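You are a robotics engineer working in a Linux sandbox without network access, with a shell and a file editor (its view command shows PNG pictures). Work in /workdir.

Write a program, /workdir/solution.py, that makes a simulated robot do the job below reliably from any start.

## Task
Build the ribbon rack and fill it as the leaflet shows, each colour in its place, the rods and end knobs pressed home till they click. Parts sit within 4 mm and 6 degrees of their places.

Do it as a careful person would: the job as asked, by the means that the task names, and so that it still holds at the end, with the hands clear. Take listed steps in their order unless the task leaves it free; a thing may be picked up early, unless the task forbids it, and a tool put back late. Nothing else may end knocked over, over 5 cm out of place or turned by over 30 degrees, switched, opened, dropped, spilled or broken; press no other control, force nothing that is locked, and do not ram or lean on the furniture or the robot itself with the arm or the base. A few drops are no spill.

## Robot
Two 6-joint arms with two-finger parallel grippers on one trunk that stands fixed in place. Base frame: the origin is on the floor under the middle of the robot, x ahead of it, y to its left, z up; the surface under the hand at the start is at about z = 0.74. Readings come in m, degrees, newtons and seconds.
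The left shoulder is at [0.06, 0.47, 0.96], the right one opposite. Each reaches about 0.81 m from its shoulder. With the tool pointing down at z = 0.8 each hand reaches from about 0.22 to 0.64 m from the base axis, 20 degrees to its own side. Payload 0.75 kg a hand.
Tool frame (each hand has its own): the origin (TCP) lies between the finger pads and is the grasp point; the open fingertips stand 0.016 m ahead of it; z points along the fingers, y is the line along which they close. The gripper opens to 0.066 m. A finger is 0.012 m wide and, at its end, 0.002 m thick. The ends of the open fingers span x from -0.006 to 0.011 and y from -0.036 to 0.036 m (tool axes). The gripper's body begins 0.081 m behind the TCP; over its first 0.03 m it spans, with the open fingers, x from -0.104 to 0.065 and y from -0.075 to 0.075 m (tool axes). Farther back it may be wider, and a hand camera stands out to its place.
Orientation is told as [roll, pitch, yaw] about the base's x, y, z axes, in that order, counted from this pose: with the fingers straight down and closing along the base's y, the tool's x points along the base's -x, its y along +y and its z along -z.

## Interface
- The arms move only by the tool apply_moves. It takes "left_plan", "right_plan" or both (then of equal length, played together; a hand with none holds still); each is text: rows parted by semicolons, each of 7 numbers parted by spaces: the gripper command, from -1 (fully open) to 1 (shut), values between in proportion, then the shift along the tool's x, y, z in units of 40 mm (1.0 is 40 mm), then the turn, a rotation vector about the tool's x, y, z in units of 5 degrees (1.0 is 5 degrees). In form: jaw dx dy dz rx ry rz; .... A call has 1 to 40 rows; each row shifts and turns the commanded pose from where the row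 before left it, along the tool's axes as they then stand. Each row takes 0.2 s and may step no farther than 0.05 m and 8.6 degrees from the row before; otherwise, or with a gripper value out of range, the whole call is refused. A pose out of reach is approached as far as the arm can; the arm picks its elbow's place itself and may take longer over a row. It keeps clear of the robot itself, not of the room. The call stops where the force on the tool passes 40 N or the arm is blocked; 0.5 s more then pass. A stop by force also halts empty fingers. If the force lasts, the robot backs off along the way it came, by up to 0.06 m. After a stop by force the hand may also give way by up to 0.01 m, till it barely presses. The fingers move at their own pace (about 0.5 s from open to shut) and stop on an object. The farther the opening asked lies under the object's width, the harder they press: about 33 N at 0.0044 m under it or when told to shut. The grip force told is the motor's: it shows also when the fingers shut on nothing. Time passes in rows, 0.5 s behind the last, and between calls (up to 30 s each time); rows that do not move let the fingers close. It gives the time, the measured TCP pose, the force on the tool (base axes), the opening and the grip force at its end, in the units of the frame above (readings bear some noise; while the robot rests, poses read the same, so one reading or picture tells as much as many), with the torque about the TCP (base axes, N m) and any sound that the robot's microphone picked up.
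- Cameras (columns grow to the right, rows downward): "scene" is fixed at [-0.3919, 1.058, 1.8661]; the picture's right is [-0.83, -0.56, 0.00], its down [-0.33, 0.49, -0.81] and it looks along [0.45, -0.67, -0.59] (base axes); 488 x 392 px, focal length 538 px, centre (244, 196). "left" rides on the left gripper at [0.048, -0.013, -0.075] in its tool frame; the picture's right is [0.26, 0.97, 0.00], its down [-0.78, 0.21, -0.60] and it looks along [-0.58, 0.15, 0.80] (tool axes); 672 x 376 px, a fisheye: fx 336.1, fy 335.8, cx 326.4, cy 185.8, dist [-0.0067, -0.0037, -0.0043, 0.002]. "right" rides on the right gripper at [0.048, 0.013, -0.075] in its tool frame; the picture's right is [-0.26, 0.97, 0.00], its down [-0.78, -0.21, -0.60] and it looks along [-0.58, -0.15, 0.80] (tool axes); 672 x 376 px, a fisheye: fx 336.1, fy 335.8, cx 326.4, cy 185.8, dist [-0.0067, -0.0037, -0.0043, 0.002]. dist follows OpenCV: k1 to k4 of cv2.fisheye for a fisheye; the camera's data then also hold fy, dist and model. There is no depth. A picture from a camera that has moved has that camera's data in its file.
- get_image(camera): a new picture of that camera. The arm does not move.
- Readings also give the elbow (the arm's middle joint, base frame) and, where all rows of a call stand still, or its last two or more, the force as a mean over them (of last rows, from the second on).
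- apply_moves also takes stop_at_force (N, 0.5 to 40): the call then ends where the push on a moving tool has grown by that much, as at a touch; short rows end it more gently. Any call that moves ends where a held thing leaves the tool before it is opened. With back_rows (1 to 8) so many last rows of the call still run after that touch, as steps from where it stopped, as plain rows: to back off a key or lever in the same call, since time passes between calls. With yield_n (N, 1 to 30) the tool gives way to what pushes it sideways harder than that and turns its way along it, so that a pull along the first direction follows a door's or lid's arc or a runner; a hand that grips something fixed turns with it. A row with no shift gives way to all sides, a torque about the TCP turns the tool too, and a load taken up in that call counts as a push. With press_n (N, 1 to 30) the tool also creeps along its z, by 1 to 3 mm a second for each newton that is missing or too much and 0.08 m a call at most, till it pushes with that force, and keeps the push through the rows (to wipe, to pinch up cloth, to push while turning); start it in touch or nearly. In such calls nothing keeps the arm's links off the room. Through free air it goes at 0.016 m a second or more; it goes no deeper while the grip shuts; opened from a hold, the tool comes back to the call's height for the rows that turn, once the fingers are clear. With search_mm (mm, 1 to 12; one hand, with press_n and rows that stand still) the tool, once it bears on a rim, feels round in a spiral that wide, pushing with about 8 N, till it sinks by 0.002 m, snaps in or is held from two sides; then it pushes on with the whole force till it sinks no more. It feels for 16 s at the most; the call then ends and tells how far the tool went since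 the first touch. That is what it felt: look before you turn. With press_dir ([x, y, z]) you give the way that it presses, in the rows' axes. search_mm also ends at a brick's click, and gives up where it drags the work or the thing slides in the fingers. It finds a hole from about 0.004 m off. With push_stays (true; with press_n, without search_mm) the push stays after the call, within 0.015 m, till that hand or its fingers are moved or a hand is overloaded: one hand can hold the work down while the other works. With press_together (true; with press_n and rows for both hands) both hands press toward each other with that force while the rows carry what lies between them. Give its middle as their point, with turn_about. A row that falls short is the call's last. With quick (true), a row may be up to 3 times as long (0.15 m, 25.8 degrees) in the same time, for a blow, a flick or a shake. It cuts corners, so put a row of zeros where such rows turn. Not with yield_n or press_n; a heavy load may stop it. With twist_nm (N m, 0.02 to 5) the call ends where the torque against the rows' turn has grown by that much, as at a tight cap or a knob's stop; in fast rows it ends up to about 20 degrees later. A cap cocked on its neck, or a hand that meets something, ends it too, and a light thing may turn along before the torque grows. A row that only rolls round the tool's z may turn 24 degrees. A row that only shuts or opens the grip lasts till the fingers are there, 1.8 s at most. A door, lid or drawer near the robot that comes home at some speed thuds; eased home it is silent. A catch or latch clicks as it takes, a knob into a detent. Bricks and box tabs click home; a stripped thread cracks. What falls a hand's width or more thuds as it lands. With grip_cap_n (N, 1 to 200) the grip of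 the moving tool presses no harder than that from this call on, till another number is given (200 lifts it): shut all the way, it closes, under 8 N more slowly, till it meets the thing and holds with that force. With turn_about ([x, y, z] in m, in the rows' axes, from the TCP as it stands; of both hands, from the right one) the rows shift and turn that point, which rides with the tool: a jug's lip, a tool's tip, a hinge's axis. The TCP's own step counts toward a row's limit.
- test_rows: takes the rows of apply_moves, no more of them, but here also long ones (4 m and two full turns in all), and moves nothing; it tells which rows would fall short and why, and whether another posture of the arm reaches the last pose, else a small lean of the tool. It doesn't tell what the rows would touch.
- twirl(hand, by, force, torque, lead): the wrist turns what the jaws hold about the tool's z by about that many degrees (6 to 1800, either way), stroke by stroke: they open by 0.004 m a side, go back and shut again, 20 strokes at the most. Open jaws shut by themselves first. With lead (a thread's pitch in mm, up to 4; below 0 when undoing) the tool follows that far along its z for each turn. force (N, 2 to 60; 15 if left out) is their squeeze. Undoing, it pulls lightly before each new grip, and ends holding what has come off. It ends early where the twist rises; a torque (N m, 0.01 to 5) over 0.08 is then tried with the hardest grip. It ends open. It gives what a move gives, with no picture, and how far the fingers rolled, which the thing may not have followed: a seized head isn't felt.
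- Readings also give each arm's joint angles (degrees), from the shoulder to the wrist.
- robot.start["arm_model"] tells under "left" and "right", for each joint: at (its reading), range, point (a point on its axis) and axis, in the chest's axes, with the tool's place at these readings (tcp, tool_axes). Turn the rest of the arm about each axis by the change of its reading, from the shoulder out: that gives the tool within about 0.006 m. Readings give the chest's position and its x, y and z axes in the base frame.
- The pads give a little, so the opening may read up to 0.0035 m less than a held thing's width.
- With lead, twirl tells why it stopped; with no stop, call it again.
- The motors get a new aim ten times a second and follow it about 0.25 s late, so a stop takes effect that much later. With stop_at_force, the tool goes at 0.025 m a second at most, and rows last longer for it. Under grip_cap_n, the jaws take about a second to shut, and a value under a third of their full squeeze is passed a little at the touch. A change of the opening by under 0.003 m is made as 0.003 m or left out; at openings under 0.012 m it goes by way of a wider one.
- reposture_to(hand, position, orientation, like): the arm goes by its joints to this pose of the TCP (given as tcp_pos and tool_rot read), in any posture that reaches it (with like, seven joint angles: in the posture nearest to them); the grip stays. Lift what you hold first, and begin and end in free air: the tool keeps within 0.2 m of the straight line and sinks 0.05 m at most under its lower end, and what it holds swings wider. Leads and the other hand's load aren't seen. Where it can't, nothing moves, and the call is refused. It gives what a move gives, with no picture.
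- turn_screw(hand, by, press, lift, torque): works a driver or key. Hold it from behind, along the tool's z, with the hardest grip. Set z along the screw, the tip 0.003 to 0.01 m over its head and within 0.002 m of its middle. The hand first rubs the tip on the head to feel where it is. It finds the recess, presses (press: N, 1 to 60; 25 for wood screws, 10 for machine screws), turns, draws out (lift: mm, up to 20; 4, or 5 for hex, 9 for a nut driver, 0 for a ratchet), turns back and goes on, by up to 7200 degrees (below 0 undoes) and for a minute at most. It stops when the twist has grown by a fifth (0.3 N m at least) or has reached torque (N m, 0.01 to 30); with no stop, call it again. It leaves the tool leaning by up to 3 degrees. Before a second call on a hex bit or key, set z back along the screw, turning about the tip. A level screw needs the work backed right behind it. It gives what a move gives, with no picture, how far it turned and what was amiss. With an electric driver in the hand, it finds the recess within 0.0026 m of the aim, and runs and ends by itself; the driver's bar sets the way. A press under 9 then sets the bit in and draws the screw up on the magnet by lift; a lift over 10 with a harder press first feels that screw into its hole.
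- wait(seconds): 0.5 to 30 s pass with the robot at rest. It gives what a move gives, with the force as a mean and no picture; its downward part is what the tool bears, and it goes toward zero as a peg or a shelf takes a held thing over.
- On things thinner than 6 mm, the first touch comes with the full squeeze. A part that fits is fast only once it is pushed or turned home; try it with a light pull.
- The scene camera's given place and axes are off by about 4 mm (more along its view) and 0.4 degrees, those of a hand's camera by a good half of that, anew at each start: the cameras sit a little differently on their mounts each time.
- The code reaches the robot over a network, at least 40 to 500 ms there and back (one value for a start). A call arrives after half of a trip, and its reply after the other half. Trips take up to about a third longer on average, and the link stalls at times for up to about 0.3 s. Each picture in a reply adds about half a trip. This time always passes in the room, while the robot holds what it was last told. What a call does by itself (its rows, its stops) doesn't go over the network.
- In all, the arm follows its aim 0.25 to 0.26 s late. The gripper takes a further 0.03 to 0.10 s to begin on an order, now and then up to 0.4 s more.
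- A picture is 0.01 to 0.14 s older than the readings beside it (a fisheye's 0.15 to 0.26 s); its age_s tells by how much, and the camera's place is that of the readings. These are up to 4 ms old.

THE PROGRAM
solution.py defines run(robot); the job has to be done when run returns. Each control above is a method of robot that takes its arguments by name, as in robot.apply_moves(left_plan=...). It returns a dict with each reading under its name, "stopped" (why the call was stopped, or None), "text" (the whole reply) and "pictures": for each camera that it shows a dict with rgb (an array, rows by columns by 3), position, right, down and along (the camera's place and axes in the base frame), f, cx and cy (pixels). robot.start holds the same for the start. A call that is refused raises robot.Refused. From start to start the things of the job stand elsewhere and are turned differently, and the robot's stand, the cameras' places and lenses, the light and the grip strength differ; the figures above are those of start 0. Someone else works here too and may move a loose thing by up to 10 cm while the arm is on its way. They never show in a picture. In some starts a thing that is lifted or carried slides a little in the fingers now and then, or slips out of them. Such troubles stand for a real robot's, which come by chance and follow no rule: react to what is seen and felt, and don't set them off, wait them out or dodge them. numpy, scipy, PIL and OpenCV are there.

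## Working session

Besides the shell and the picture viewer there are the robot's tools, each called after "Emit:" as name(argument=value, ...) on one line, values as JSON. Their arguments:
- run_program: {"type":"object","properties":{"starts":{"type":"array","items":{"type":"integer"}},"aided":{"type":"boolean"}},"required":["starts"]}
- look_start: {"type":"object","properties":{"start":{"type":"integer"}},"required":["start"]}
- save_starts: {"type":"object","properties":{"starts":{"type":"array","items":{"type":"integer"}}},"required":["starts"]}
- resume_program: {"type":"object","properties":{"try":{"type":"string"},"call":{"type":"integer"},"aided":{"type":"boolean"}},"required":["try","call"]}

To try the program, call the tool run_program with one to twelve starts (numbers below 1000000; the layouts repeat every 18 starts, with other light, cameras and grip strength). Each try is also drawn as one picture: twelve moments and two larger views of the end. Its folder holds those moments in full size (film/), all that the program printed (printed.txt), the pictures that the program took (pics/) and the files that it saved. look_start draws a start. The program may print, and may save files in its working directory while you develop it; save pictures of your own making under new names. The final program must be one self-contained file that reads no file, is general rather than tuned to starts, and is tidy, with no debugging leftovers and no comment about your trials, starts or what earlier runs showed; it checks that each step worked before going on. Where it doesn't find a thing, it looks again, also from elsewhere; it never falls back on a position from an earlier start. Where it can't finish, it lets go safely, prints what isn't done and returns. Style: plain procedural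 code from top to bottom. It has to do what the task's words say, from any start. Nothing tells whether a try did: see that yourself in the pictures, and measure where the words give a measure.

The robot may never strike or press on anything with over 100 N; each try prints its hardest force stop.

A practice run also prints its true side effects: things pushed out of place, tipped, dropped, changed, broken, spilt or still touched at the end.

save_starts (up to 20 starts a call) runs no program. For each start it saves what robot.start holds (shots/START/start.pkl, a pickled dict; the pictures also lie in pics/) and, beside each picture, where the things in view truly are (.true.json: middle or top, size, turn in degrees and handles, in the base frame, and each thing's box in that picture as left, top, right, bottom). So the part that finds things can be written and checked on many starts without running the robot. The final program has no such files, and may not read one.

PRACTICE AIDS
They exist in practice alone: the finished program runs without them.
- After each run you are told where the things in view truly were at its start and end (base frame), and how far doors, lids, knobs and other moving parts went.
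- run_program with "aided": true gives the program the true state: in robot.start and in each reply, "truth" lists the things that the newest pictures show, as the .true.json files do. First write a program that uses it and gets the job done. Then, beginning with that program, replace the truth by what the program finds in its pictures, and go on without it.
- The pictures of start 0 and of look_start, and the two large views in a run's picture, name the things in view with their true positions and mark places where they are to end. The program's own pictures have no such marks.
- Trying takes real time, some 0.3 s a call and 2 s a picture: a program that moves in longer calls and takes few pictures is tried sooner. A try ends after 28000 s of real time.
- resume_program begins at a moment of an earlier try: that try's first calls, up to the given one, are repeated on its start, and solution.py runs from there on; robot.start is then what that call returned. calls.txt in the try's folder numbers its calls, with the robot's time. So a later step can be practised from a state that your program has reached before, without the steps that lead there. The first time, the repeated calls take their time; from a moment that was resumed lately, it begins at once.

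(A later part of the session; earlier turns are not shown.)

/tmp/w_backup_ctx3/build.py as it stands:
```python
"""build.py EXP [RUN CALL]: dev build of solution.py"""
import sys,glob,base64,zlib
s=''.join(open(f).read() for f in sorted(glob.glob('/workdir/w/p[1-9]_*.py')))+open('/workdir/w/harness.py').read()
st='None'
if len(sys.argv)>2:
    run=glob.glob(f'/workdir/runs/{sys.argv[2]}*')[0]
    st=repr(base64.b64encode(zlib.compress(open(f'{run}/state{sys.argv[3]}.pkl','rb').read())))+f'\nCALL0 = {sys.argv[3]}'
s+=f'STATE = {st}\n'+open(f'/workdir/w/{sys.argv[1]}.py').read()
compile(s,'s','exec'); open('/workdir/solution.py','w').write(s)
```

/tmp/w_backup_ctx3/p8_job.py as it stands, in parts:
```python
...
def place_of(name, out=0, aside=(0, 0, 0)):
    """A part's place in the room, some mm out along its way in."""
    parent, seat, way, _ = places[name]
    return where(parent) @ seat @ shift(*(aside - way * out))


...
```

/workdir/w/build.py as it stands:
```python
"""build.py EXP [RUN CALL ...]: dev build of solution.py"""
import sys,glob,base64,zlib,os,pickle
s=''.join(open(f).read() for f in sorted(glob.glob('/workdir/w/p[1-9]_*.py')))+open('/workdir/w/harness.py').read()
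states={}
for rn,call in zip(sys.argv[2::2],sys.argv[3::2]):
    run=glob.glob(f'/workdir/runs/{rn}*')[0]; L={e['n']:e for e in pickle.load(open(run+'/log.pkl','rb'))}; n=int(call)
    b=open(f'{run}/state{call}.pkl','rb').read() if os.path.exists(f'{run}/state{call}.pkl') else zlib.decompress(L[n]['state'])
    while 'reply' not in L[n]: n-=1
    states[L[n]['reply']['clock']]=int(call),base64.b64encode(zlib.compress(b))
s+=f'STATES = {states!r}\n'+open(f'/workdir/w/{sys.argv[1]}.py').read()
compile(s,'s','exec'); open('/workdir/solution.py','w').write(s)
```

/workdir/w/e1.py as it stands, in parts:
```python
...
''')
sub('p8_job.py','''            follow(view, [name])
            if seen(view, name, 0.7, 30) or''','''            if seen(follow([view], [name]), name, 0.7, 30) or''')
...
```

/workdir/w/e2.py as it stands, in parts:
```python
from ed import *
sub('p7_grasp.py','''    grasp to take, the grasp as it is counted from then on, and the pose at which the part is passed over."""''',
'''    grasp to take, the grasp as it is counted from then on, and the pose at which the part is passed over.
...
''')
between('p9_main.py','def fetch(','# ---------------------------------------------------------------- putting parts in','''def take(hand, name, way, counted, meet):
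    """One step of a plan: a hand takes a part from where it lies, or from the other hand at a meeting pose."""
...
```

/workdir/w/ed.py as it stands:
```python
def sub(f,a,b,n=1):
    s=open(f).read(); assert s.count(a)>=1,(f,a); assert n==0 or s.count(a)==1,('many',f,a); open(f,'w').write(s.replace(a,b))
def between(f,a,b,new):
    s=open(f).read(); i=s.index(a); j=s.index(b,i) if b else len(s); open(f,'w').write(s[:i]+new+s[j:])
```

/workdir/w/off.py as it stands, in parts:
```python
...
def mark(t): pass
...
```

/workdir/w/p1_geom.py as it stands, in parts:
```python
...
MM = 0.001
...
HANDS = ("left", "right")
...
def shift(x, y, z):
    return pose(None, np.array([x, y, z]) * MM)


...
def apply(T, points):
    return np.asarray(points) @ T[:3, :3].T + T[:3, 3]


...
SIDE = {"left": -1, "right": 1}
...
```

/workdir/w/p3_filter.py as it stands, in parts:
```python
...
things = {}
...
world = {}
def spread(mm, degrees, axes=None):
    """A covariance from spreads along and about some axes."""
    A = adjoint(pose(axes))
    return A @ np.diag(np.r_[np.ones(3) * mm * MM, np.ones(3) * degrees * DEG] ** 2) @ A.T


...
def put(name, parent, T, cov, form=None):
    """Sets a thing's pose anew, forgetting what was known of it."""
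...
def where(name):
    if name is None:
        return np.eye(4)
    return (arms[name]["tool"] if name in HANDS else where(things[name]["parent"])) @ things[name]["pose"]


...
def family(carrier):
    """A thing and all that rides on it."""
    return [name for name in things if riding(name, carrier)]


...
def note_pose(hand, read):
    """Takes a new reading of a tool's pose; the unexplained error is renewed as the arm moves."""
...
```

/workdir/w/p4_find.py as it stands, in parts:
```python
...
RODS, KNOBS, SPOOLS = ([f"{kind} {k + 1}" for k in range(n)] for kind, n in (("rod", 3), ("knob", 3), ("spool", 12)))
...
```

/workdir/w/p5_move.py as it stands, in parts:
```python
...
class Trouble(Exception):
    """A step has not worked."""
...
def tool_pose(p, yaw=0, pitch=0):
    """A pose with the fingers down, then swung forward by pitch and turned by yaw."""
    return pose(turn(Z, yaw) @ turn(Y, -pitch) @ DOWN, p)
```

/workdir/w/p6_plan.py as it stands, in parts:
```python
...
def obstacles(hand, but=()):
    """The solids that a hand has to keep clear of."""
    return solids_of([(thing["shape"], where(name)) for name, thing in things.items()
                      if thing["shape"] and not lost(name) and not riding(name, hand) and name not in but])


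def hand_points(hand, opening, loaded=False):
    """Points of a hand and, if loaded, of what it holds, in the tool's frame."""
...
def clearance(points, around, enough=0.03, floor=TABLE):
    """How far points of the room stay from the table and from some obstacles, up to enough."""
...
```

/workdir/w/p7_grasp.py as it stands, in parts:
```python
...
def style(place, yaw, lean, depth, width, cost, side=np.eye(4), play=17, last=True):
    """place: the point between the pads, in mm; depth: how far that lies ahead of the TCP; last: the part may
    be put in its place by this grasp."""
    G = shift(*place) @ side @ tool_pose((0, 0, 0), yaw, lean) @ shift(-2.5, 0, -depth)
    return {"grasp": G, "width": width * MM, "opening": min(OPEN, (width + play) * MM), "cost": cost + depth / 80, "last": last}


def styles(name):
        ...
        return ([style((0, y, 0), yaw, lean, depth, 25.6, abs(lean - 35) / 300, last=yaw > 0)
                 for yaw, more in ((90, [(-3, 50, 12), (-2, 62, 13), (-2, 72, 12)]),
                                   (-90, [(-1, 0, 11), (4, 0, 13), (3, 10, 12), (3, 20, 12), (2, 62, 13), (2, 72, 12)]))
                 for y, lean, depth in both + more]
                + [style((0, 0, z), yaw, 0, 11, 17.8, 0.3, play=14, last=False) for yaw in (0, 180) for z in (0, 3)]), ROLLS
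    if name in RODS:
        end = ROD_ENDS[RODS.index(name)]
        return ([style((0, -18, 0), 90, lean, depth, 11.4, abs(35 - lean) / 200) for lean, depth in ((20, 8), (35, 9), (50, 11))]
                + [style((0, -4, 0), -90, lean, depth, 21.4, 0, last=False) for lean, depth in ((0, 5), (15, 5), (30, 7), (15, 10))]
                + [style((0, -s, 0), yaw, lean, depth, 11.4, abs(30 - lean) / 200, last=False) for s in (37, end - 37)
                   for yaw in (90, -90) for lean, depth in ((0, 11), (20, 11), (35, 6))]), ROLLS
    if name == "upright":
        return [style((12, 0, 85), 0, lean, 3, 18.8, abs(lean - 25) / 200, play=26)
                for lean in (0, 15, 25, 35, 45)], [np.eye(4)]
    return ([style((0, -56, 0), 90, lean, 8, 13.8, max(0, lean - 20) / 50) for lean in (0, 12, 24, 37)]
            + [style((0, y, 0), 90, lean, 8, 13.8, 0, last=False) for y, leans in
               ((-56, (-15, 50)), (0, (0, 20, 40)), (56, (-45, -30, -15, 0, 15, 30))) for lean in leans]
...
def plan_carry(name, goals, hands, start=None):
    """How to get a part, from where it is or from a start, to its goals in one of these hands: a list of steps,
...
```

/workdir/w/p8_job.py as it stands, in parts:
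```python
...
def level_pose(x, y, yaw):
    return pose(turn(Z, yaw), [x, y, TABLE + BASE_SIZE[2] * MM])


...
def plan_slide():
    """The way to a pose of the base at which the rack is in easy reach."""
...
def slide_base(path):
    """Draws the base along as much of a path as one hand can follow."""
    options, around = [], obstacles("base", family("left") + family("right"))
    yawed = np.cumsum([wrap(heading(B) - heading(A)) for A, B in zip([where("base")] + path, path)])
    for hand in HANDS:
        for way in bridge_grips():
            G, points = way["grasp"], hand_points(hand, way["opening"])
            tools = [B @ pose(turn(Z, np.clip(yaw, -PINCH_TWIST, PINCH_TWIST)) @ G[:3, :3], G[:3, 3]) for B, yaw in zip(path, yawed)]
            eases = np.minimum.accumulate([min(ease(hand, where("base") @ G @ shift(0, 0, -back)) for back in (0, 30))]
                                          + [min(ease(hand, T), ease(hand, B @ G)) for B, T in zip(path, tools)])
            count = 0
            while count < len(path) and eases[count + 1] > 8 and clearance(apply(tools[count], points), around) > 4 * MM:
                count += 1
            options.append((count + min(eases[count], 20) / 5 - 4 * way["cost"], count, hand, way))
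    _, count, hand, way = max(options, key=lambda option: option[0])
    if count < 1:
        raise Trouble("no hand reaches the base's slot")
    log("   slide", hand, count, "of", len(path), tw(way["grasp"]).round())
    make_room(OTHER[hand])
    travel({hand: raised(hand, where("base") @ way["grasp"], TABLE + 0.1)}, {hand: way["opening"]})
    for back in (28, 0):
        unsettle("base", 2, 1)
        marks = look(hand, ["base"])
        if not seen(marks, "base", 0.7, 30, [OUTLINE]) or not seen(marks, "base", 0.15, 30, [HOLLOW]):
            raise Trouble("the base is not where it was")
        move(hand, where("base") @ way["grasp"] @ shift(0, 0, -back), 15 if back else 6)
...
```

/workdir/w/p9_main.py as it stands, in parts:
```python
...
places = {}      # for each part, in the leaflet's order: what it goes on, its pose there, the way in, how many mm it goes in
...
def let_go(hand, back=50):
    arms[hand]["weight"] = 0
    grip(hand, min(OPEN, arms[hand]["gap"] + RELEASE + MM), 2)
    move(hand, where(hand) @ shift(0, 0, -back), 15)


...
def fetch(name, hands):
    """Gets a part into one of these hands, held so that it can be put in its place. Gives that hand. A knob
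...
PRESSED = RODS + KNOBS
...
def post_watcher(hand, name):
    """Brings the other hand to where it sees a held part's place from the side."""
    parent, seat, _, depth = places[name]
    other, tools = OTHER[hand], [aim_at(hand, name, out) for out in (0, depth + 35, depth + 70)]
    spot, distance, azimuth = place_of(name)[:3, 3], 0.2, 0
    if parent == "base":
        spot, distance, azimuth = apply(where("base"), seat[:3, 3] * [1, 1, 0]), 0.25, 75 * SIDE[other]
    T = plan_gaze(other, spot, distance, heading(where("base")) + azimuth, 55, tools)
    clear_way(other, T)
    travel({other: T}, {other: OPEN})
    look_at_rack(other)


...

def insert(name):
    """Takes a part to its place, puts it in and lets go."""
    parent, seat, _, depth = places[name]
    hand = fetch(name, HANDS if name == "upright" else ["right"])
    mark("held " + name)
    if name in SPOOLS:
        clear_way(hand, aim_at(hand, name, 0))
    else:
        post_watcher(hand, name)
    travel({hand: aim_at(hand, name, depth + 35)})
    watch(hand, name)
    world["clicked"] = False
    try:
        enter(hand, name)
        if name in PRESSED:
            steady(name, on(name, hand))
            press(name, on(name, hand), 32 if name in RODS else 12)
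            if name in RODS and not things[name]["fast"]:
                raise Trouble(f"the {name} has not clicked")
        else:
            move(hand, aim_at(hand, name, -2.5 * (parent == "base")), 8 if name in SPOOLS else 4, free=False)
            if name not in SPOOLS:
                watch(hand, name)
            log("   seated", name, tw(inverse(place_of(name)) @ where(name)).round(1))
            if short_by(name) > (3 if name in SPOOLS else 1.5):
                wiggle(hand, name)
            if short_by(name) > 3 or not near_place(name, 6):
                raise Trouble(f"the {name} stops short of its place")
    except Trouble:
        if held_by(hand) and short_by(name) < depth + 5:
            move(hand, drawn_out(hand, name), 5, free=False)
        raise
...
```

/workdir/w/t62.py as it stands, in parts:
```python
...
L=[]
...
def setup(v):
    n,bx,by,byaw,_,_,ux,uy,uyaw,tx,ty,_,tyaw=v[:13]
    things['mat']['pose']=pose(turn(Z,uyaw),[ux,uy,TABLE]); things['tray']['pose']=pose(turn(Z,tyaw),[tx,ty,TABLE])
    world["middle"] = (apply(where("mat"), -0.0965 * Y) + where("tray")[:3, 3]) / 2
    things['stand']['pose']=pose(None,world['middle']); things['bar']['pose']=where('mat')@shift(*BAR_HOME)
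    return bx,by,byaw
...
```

View /workdir/w/a.png

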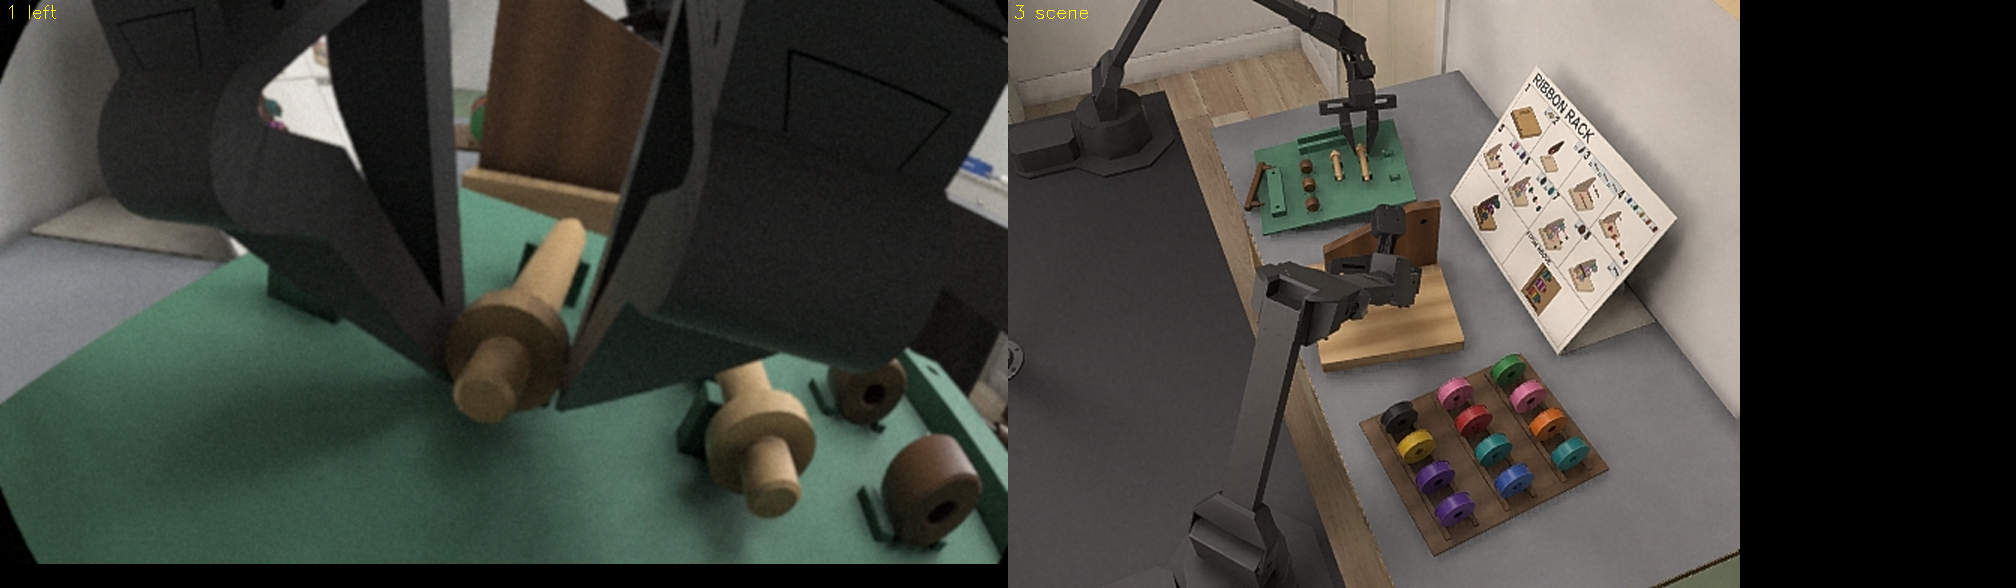

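```bash
cd /workdir/w; cat > t63.py <<'E'
from t62 import *
for v in L[::2]:
    setup(v); things['base']['pose']=level_pose(world['middle'][0]-0.04,world['middle'][1],-5)
    for h in HANDS: note_pose(h,tool_pose([0.3, -0.36 * SIDE[h], 1.03], 20 * SIDE[h], 10))
    put('upright','base',places['upright'][1],spread(1,1))
    out=[]
    for n in RODS+KNOBS:
        goals = [place_of(n), place_of(n, places[n][3] + 35)] if n in RODS else None
        if n in KNOBS:
            saved={r:dict(things[r]) for r in RODS}
            for r in RODS: things[r].update(parent='upright',pose=places[r][1])
            goals=[place_of(n), place_of(n, places[n][3] + 35)]
        steps,ready=plan_carry(n,goals,['right'])
        h,way,_,_=steps[0]
        c=clearance(apply(where(n)@way['grasp'],hand_points(h,way['width'])),obstacles(h,[n]))
        G=way['grasp']; p=apply(G,[0.0025,0,0])
        out.append('%s m%.2f/%.2f c%.1f lean%.0f'%(n[0]+n[-1],way['merit'],steps[-1][1]['merit'],c*1e3,np.degrees(np.arcsin(G[1,2]))))
        if n in KNOBS:
            for r in RODS: things[r].update(parent=saved[r]['parent'],pose=saved[r]['pose'])
    print(int(v[0]),' | '.join(out),flush=True)
E
time python3 t63.py
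```

```text
0 r1 m0.47/0.39 c1.8 lean-30 | r2 m0.79/0.68 c3.9 lean-15 | r3 m0.87/0.66 c3.9 lean-15 | k1 m0.65/0.79 c7.7 lean0 | k2 m0.65/0.63 c7.7 lean0 | k3 m0.64/0.63 c6.4 lean0
2 r1 m0.47/0.36 c1.8 lean-30 | r2 m0.82/0.63 c3.9 lean-15 | r3 m0.50/0.60 c1.9 lean-30 | k1 m0.64/0.79 c4.1 lean0 | k2 m0.65/0.63 c7.7 lean0 | k3 m0.65/0.61 c7.6 lean0
4 r1 m0.61/0.56 c3.8 lean-15 | r2 m0.50/0.57 c1.9 lean-30 | r3 m0.50/0.55 c1.9 lean-30 | k1 m0.65/0.84 c7.7 lean0 | k2 m0.64/0.79 c7.7 lean0 | k3 m0.64/0.74 c6.4 lean0
6 r1 m0.82/0.54 c3.8 lean-15 | r2 m0.50/0.60 c1.9 lean-30 | r3 m0.50/0.55 c1.9 lean-30 | k1 m0.64/0.80 c7.1 lean0 | k2 m0.65/0.79 c7.7 lean0 | k3 m0.64/0.73 c7.6 lean0
8 r1 m0.47/0.35 c1.8 lean-30 | r2 m0.50/0.61 c1.9 lean-30 | r3 m0.50/0.61 c1.9 lean-30 | k1 m0.64/0.79 c4.1 lean0 | k2 m0.64/0.80 c7.1 lean0 | k3 m0.64/0.78 c7.0 lean0
10 r1 m0.64/0.56 c3.8 lean-15 | r2 m0.50/0.58 c1.9 lean-30 | r3 m0.50/0.55 c1.9 lean-30 | k1 m0.63/0.59 c3.6 lean-20 | k2 m0.65/0.79 c7.7 lean0 | k3 m0.62/0.74 c6.4 lean0
12 r1 m0.83/0.57 c3.8 lean-15 | r2 m0.87/0.63 c3.9 lean-15 | r3 m0.50/0.59 c1.9 lean-30 | k1 m0.64/0.79 c4.1 lean0 | k2 m0.64/0.80 c7.1 lean0 | k3 m0.65/0.62 c7.6 lean0
14 r1 m0.47/0.30 c1.8 lean-30 | r2 m0.50/0.50 c1.9 lean-30 | r3 m0.50/0.48 c1.9 lean-30 | k1 m0.64/0.76 c7.1 lean0 | k2 m0.64/0.73 c7.1 lean0 | k3 m0.65/0.64 c7.6 lean0
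16 r1 m0.77/0.60 c3.8 lean-15 | r2 m0.85/0.68 c3.9 lean-15 | r3 m0.87/0.68 c3.9 lean-15 | k1 m0.65/0.79 c7.7 lean0 | k2 m0.65/0.56 c7.7 lean0 | k3 m0.46/0.46 c3.5 lean20
real	2m58.533s
user	2m58.379s
sys	0m0.115s
```

```bash
cd /workdir/w; cat > /tmp/e.py <<'E'
from ed import *
sub('p8_job.py','''            count = 0
            while count < len(path) and eases[count + 1] > 8 and clearance(apply(tools[count], points), around) > 4 * MM:
                count += 1
            options.append((count + min(eases[count], 20) / 5 - 4 * way["cost"], count, hand, way))
    _, count, hand, way = max(options, key=lambda option: option[0])
    if count < 1:
        raise Trouble("no hand reaches the base's slot")
''','''            clear = np.minimum.accumulate([eased > -1 and clearance(apply(T, points), around) > 4 * MM
                                           for eased, T in zip(eases[1:], tools)])
            for least, fewest in ((8, 3), (4, 3), (-1, 1)):
                count = np.sum((eases[1:] > least) & clear)
                if count >= min(fewest, len(path)):
                    options.append((least, count + min(eases[count], 20) / 5 - 4 * way["cost"], count, hand, way))
    if not options:
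        raise Trouble("no hand reaches the base's slot")
    count, hand, way = max(options, key=lambda option: option[:2])[2:]
''')
sub('p7_grasp.py','style((0, -4, 0), -90, lean, depth, 21.4, 0, last=False)','style((0, -1.5, 0), -90, lean, depth, 21.4, 0, last=False)')
E
PYTHONPATH=. python3 /tmp/e.py; cat > t64.py <<'E'
from t62 import *
import __main__, off
class Got(Exception): pass
def stop(*a): raise Got
off.make_room=stop
for n,dx,dy in ((5,0.056,-0.029),(5,0.08,-0.04),(5,0.08,-0.06),(4,0.08,-0.02),(4,0.06,-0.02),(1,0.02,-0.08),(1,0,-0.1),(11,0.04,-0.06),(2,0,0),(16,0,0),(17,0,0),(3,0,0)):
    bx,by,byaw=setup(L[n]); things['base']['pose']=level_pose(bx+dx,by+dy,byaw)
    print(n,dx,dy,end=' ')
    try: slide_base(plan_slide())
    except Got: pass
    except Trouble as t: print(t)
E
time python3 t64.py; sed -i 's/L\[::2\]/L[::4]/' t63.py; python3 t63.py
```

```text
5 0.056 -0.029    slide left 7 of 24 [-13.  97.  -1.   0. 135.   0.]
5 0.08 -0.04    slide left 13 of 30 [-13.  97.  -1.   0. 135.   0.]
5 0.08 -0.06 no hand reaches the base's slot
4 0.08 -0.02    slide left 15 of 15 [-13.  97.  -1.   0. 135.   0.]
4 0.06 -0.02    slide left 13 of 13 [-13.  97.  -1.   0. 135.   0.]
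1 0.02 -0.08    slide left 15 of 15 [-13.  97.  -1.   0. 135.   0.]
1 0 -0.1    slide left 18 of 18 [-13.  97.  -1.   0. 135.   0.]
11 0.04 -0.06    slide left 15 of 15 [-13.  97.  -1.   0. 135.   0.]
2 0 0    slide right 31 of 49 [ -7.  97.   0.   0. 180.   0.]
16 0 0    slide right 46 of 46 [ 18.  97.   0.   0. 180.   0.]
17 0 0    slide right 25 of 25 [ 16.  97.   0.   0. 165.   0.]
3 0 0    slide left 16 of 16 [ 18.  97.   0.   0. 180.   0.]
0 r1 m0.63/0.39 c4.3 lean-30 | r2 m0.78/0.68 c4.4 lean-30 | r3 m0.87/0.66 c4.4 lean-30 | k1 m0.65/0.79 c7.7 lean0 | k2 m0.65/0.63 c7.7 lean0 | k3 m0.64/0.63 c6.4 lean0
4 r1 m0.61/0.56 c6.0 lean-15 | r2 m0.66/0.57 c4.4 lean-30 | r3 m0.80/0.55 c4.4 lean-30 | k1 m0.65/0.84 c7.7 lean0 | k2 m0.64/0.79 c7.7 lean0 | k3 m0.64/0.74 c6.4 lean0
8 r1 m0.67/0.35 c4.3 lean-30 | r2 m0.81/0.61 c4.4 lean-30 | r3 m0.87/0.61 c4.4 lean-30 | k1 m0.64/0.79 c4.1 lean0 | k2 m0.64/0.80 c7.1 lean0 | k3 m0.64/0.78 c7.0 lean0
12 r1 m0.83/0.57 c6.3 lean-15 | r2 m0.87/0.63 c4.4 lean-30 | r3 m0.84/0.59 c4.4 lean-30 | k1 m0.64/0.79 c4.1 lean0 | k2 m0.64/0.80 c7.1 lean0 | k3 m0.65/0.62 c7.6 lean0
16 r1 m0.77/0.60 c6.0 lean-15 | r2 m0.80/0.68 c4.4 lean-30 | r3 m0.70/0.68 c4.4 lean-30 | k1 m0.65/0.79 c7.7 lean0 | k2 m0.65/0.56 c7.7 lean0 | k3 m0.46/0.46 c3.5 lean20
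real	0m26.304s
user	0m26.134s
sys	0m0.135s
```

```bash
cd /workdir/w; cat > /tmp/e.py <<'E'
from ed import *
sub('p9_main.py','''    if name in SPOOLS:
        put(name, parent, seat @ shift(0, 0, -1.8), spread([0.3, 1, 0.2], [1, 0, 1]))
    else:
        put(name, parent, seat, spread([0.3, 1, 0.3], 1) if name in PRESSED else spread(1, 1))
    let_go(hand)
''','''    take_as_placed(name)
    let_go(hand)
''')
sub('p9_main.py','''    parent, seat, _, depth = places[name]
    hand = fetch(name, HANDS''','''    parent, _, _, depth = places[name]
    hand = fetch(name, HANDS''')
sub('p9_main.py','''def insert(name):
''','''def take_as_placed(name):
    """Enters a part as lying in its place, give or take its play. A spool hangs a little low on its rod."""
    parent, seat = places[name][:2]
    if name in SPOOLS:
        put(name, parent, seat @ shift(0, 0, -1.8), spread([0.3, 1, 0.2], [1, 0, 1]))
    else:
        put(name, parent, seat, spread([0.3, 1, 0.3], 1) if name in PRESSED else spread(1, 1))


def insert(name):
''')
sub('p9_main.py','''                raise Trouble(f"the {name} has not clicked")
            mark("done " + name)
''','''                raise Trouble(f"the {name} has not clicked")
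            if name in KNOBS:
                for held in family(places[name][0])[1:]:
                    take_as_placed(held)
            mark("done " + name)
''')
E
PYTHONPATH=. python3 /tmp/e.py; grep -n "^def family" -A4 p3_filter.py; grep -n "^def put" -A14 p3_filter.py; python3 build.py full
```

```text
101:def family(carrier):
102-    """A thing and all that rides on it."""
103-    return [name for name in things if riding(name, carrier)]
104-
105-
31:def put(name, parent, T, cov, form=None):
32-    """Sets a thing's pose anew, forgetting what was known of it."""
33-    if name not in things:
34-        things[name] = {"at": reserve(6), "shape": form}
35-    thing = things[name]
36-    thing.update(parent=parent, pose=T, lost=False)
37-    world["cov"][thing["at"], :] = world["cov"][:, thing["at"]] = 0
38-    world["cov"][thing["at"], thing["at"]] = cov
39-
40-
41-def loosen(name, cov):
42-    world["cov"][things[name]["at"], things[name]["at"]] += cov
43-
44-
45-def relax(name, home, keep, cov):
```

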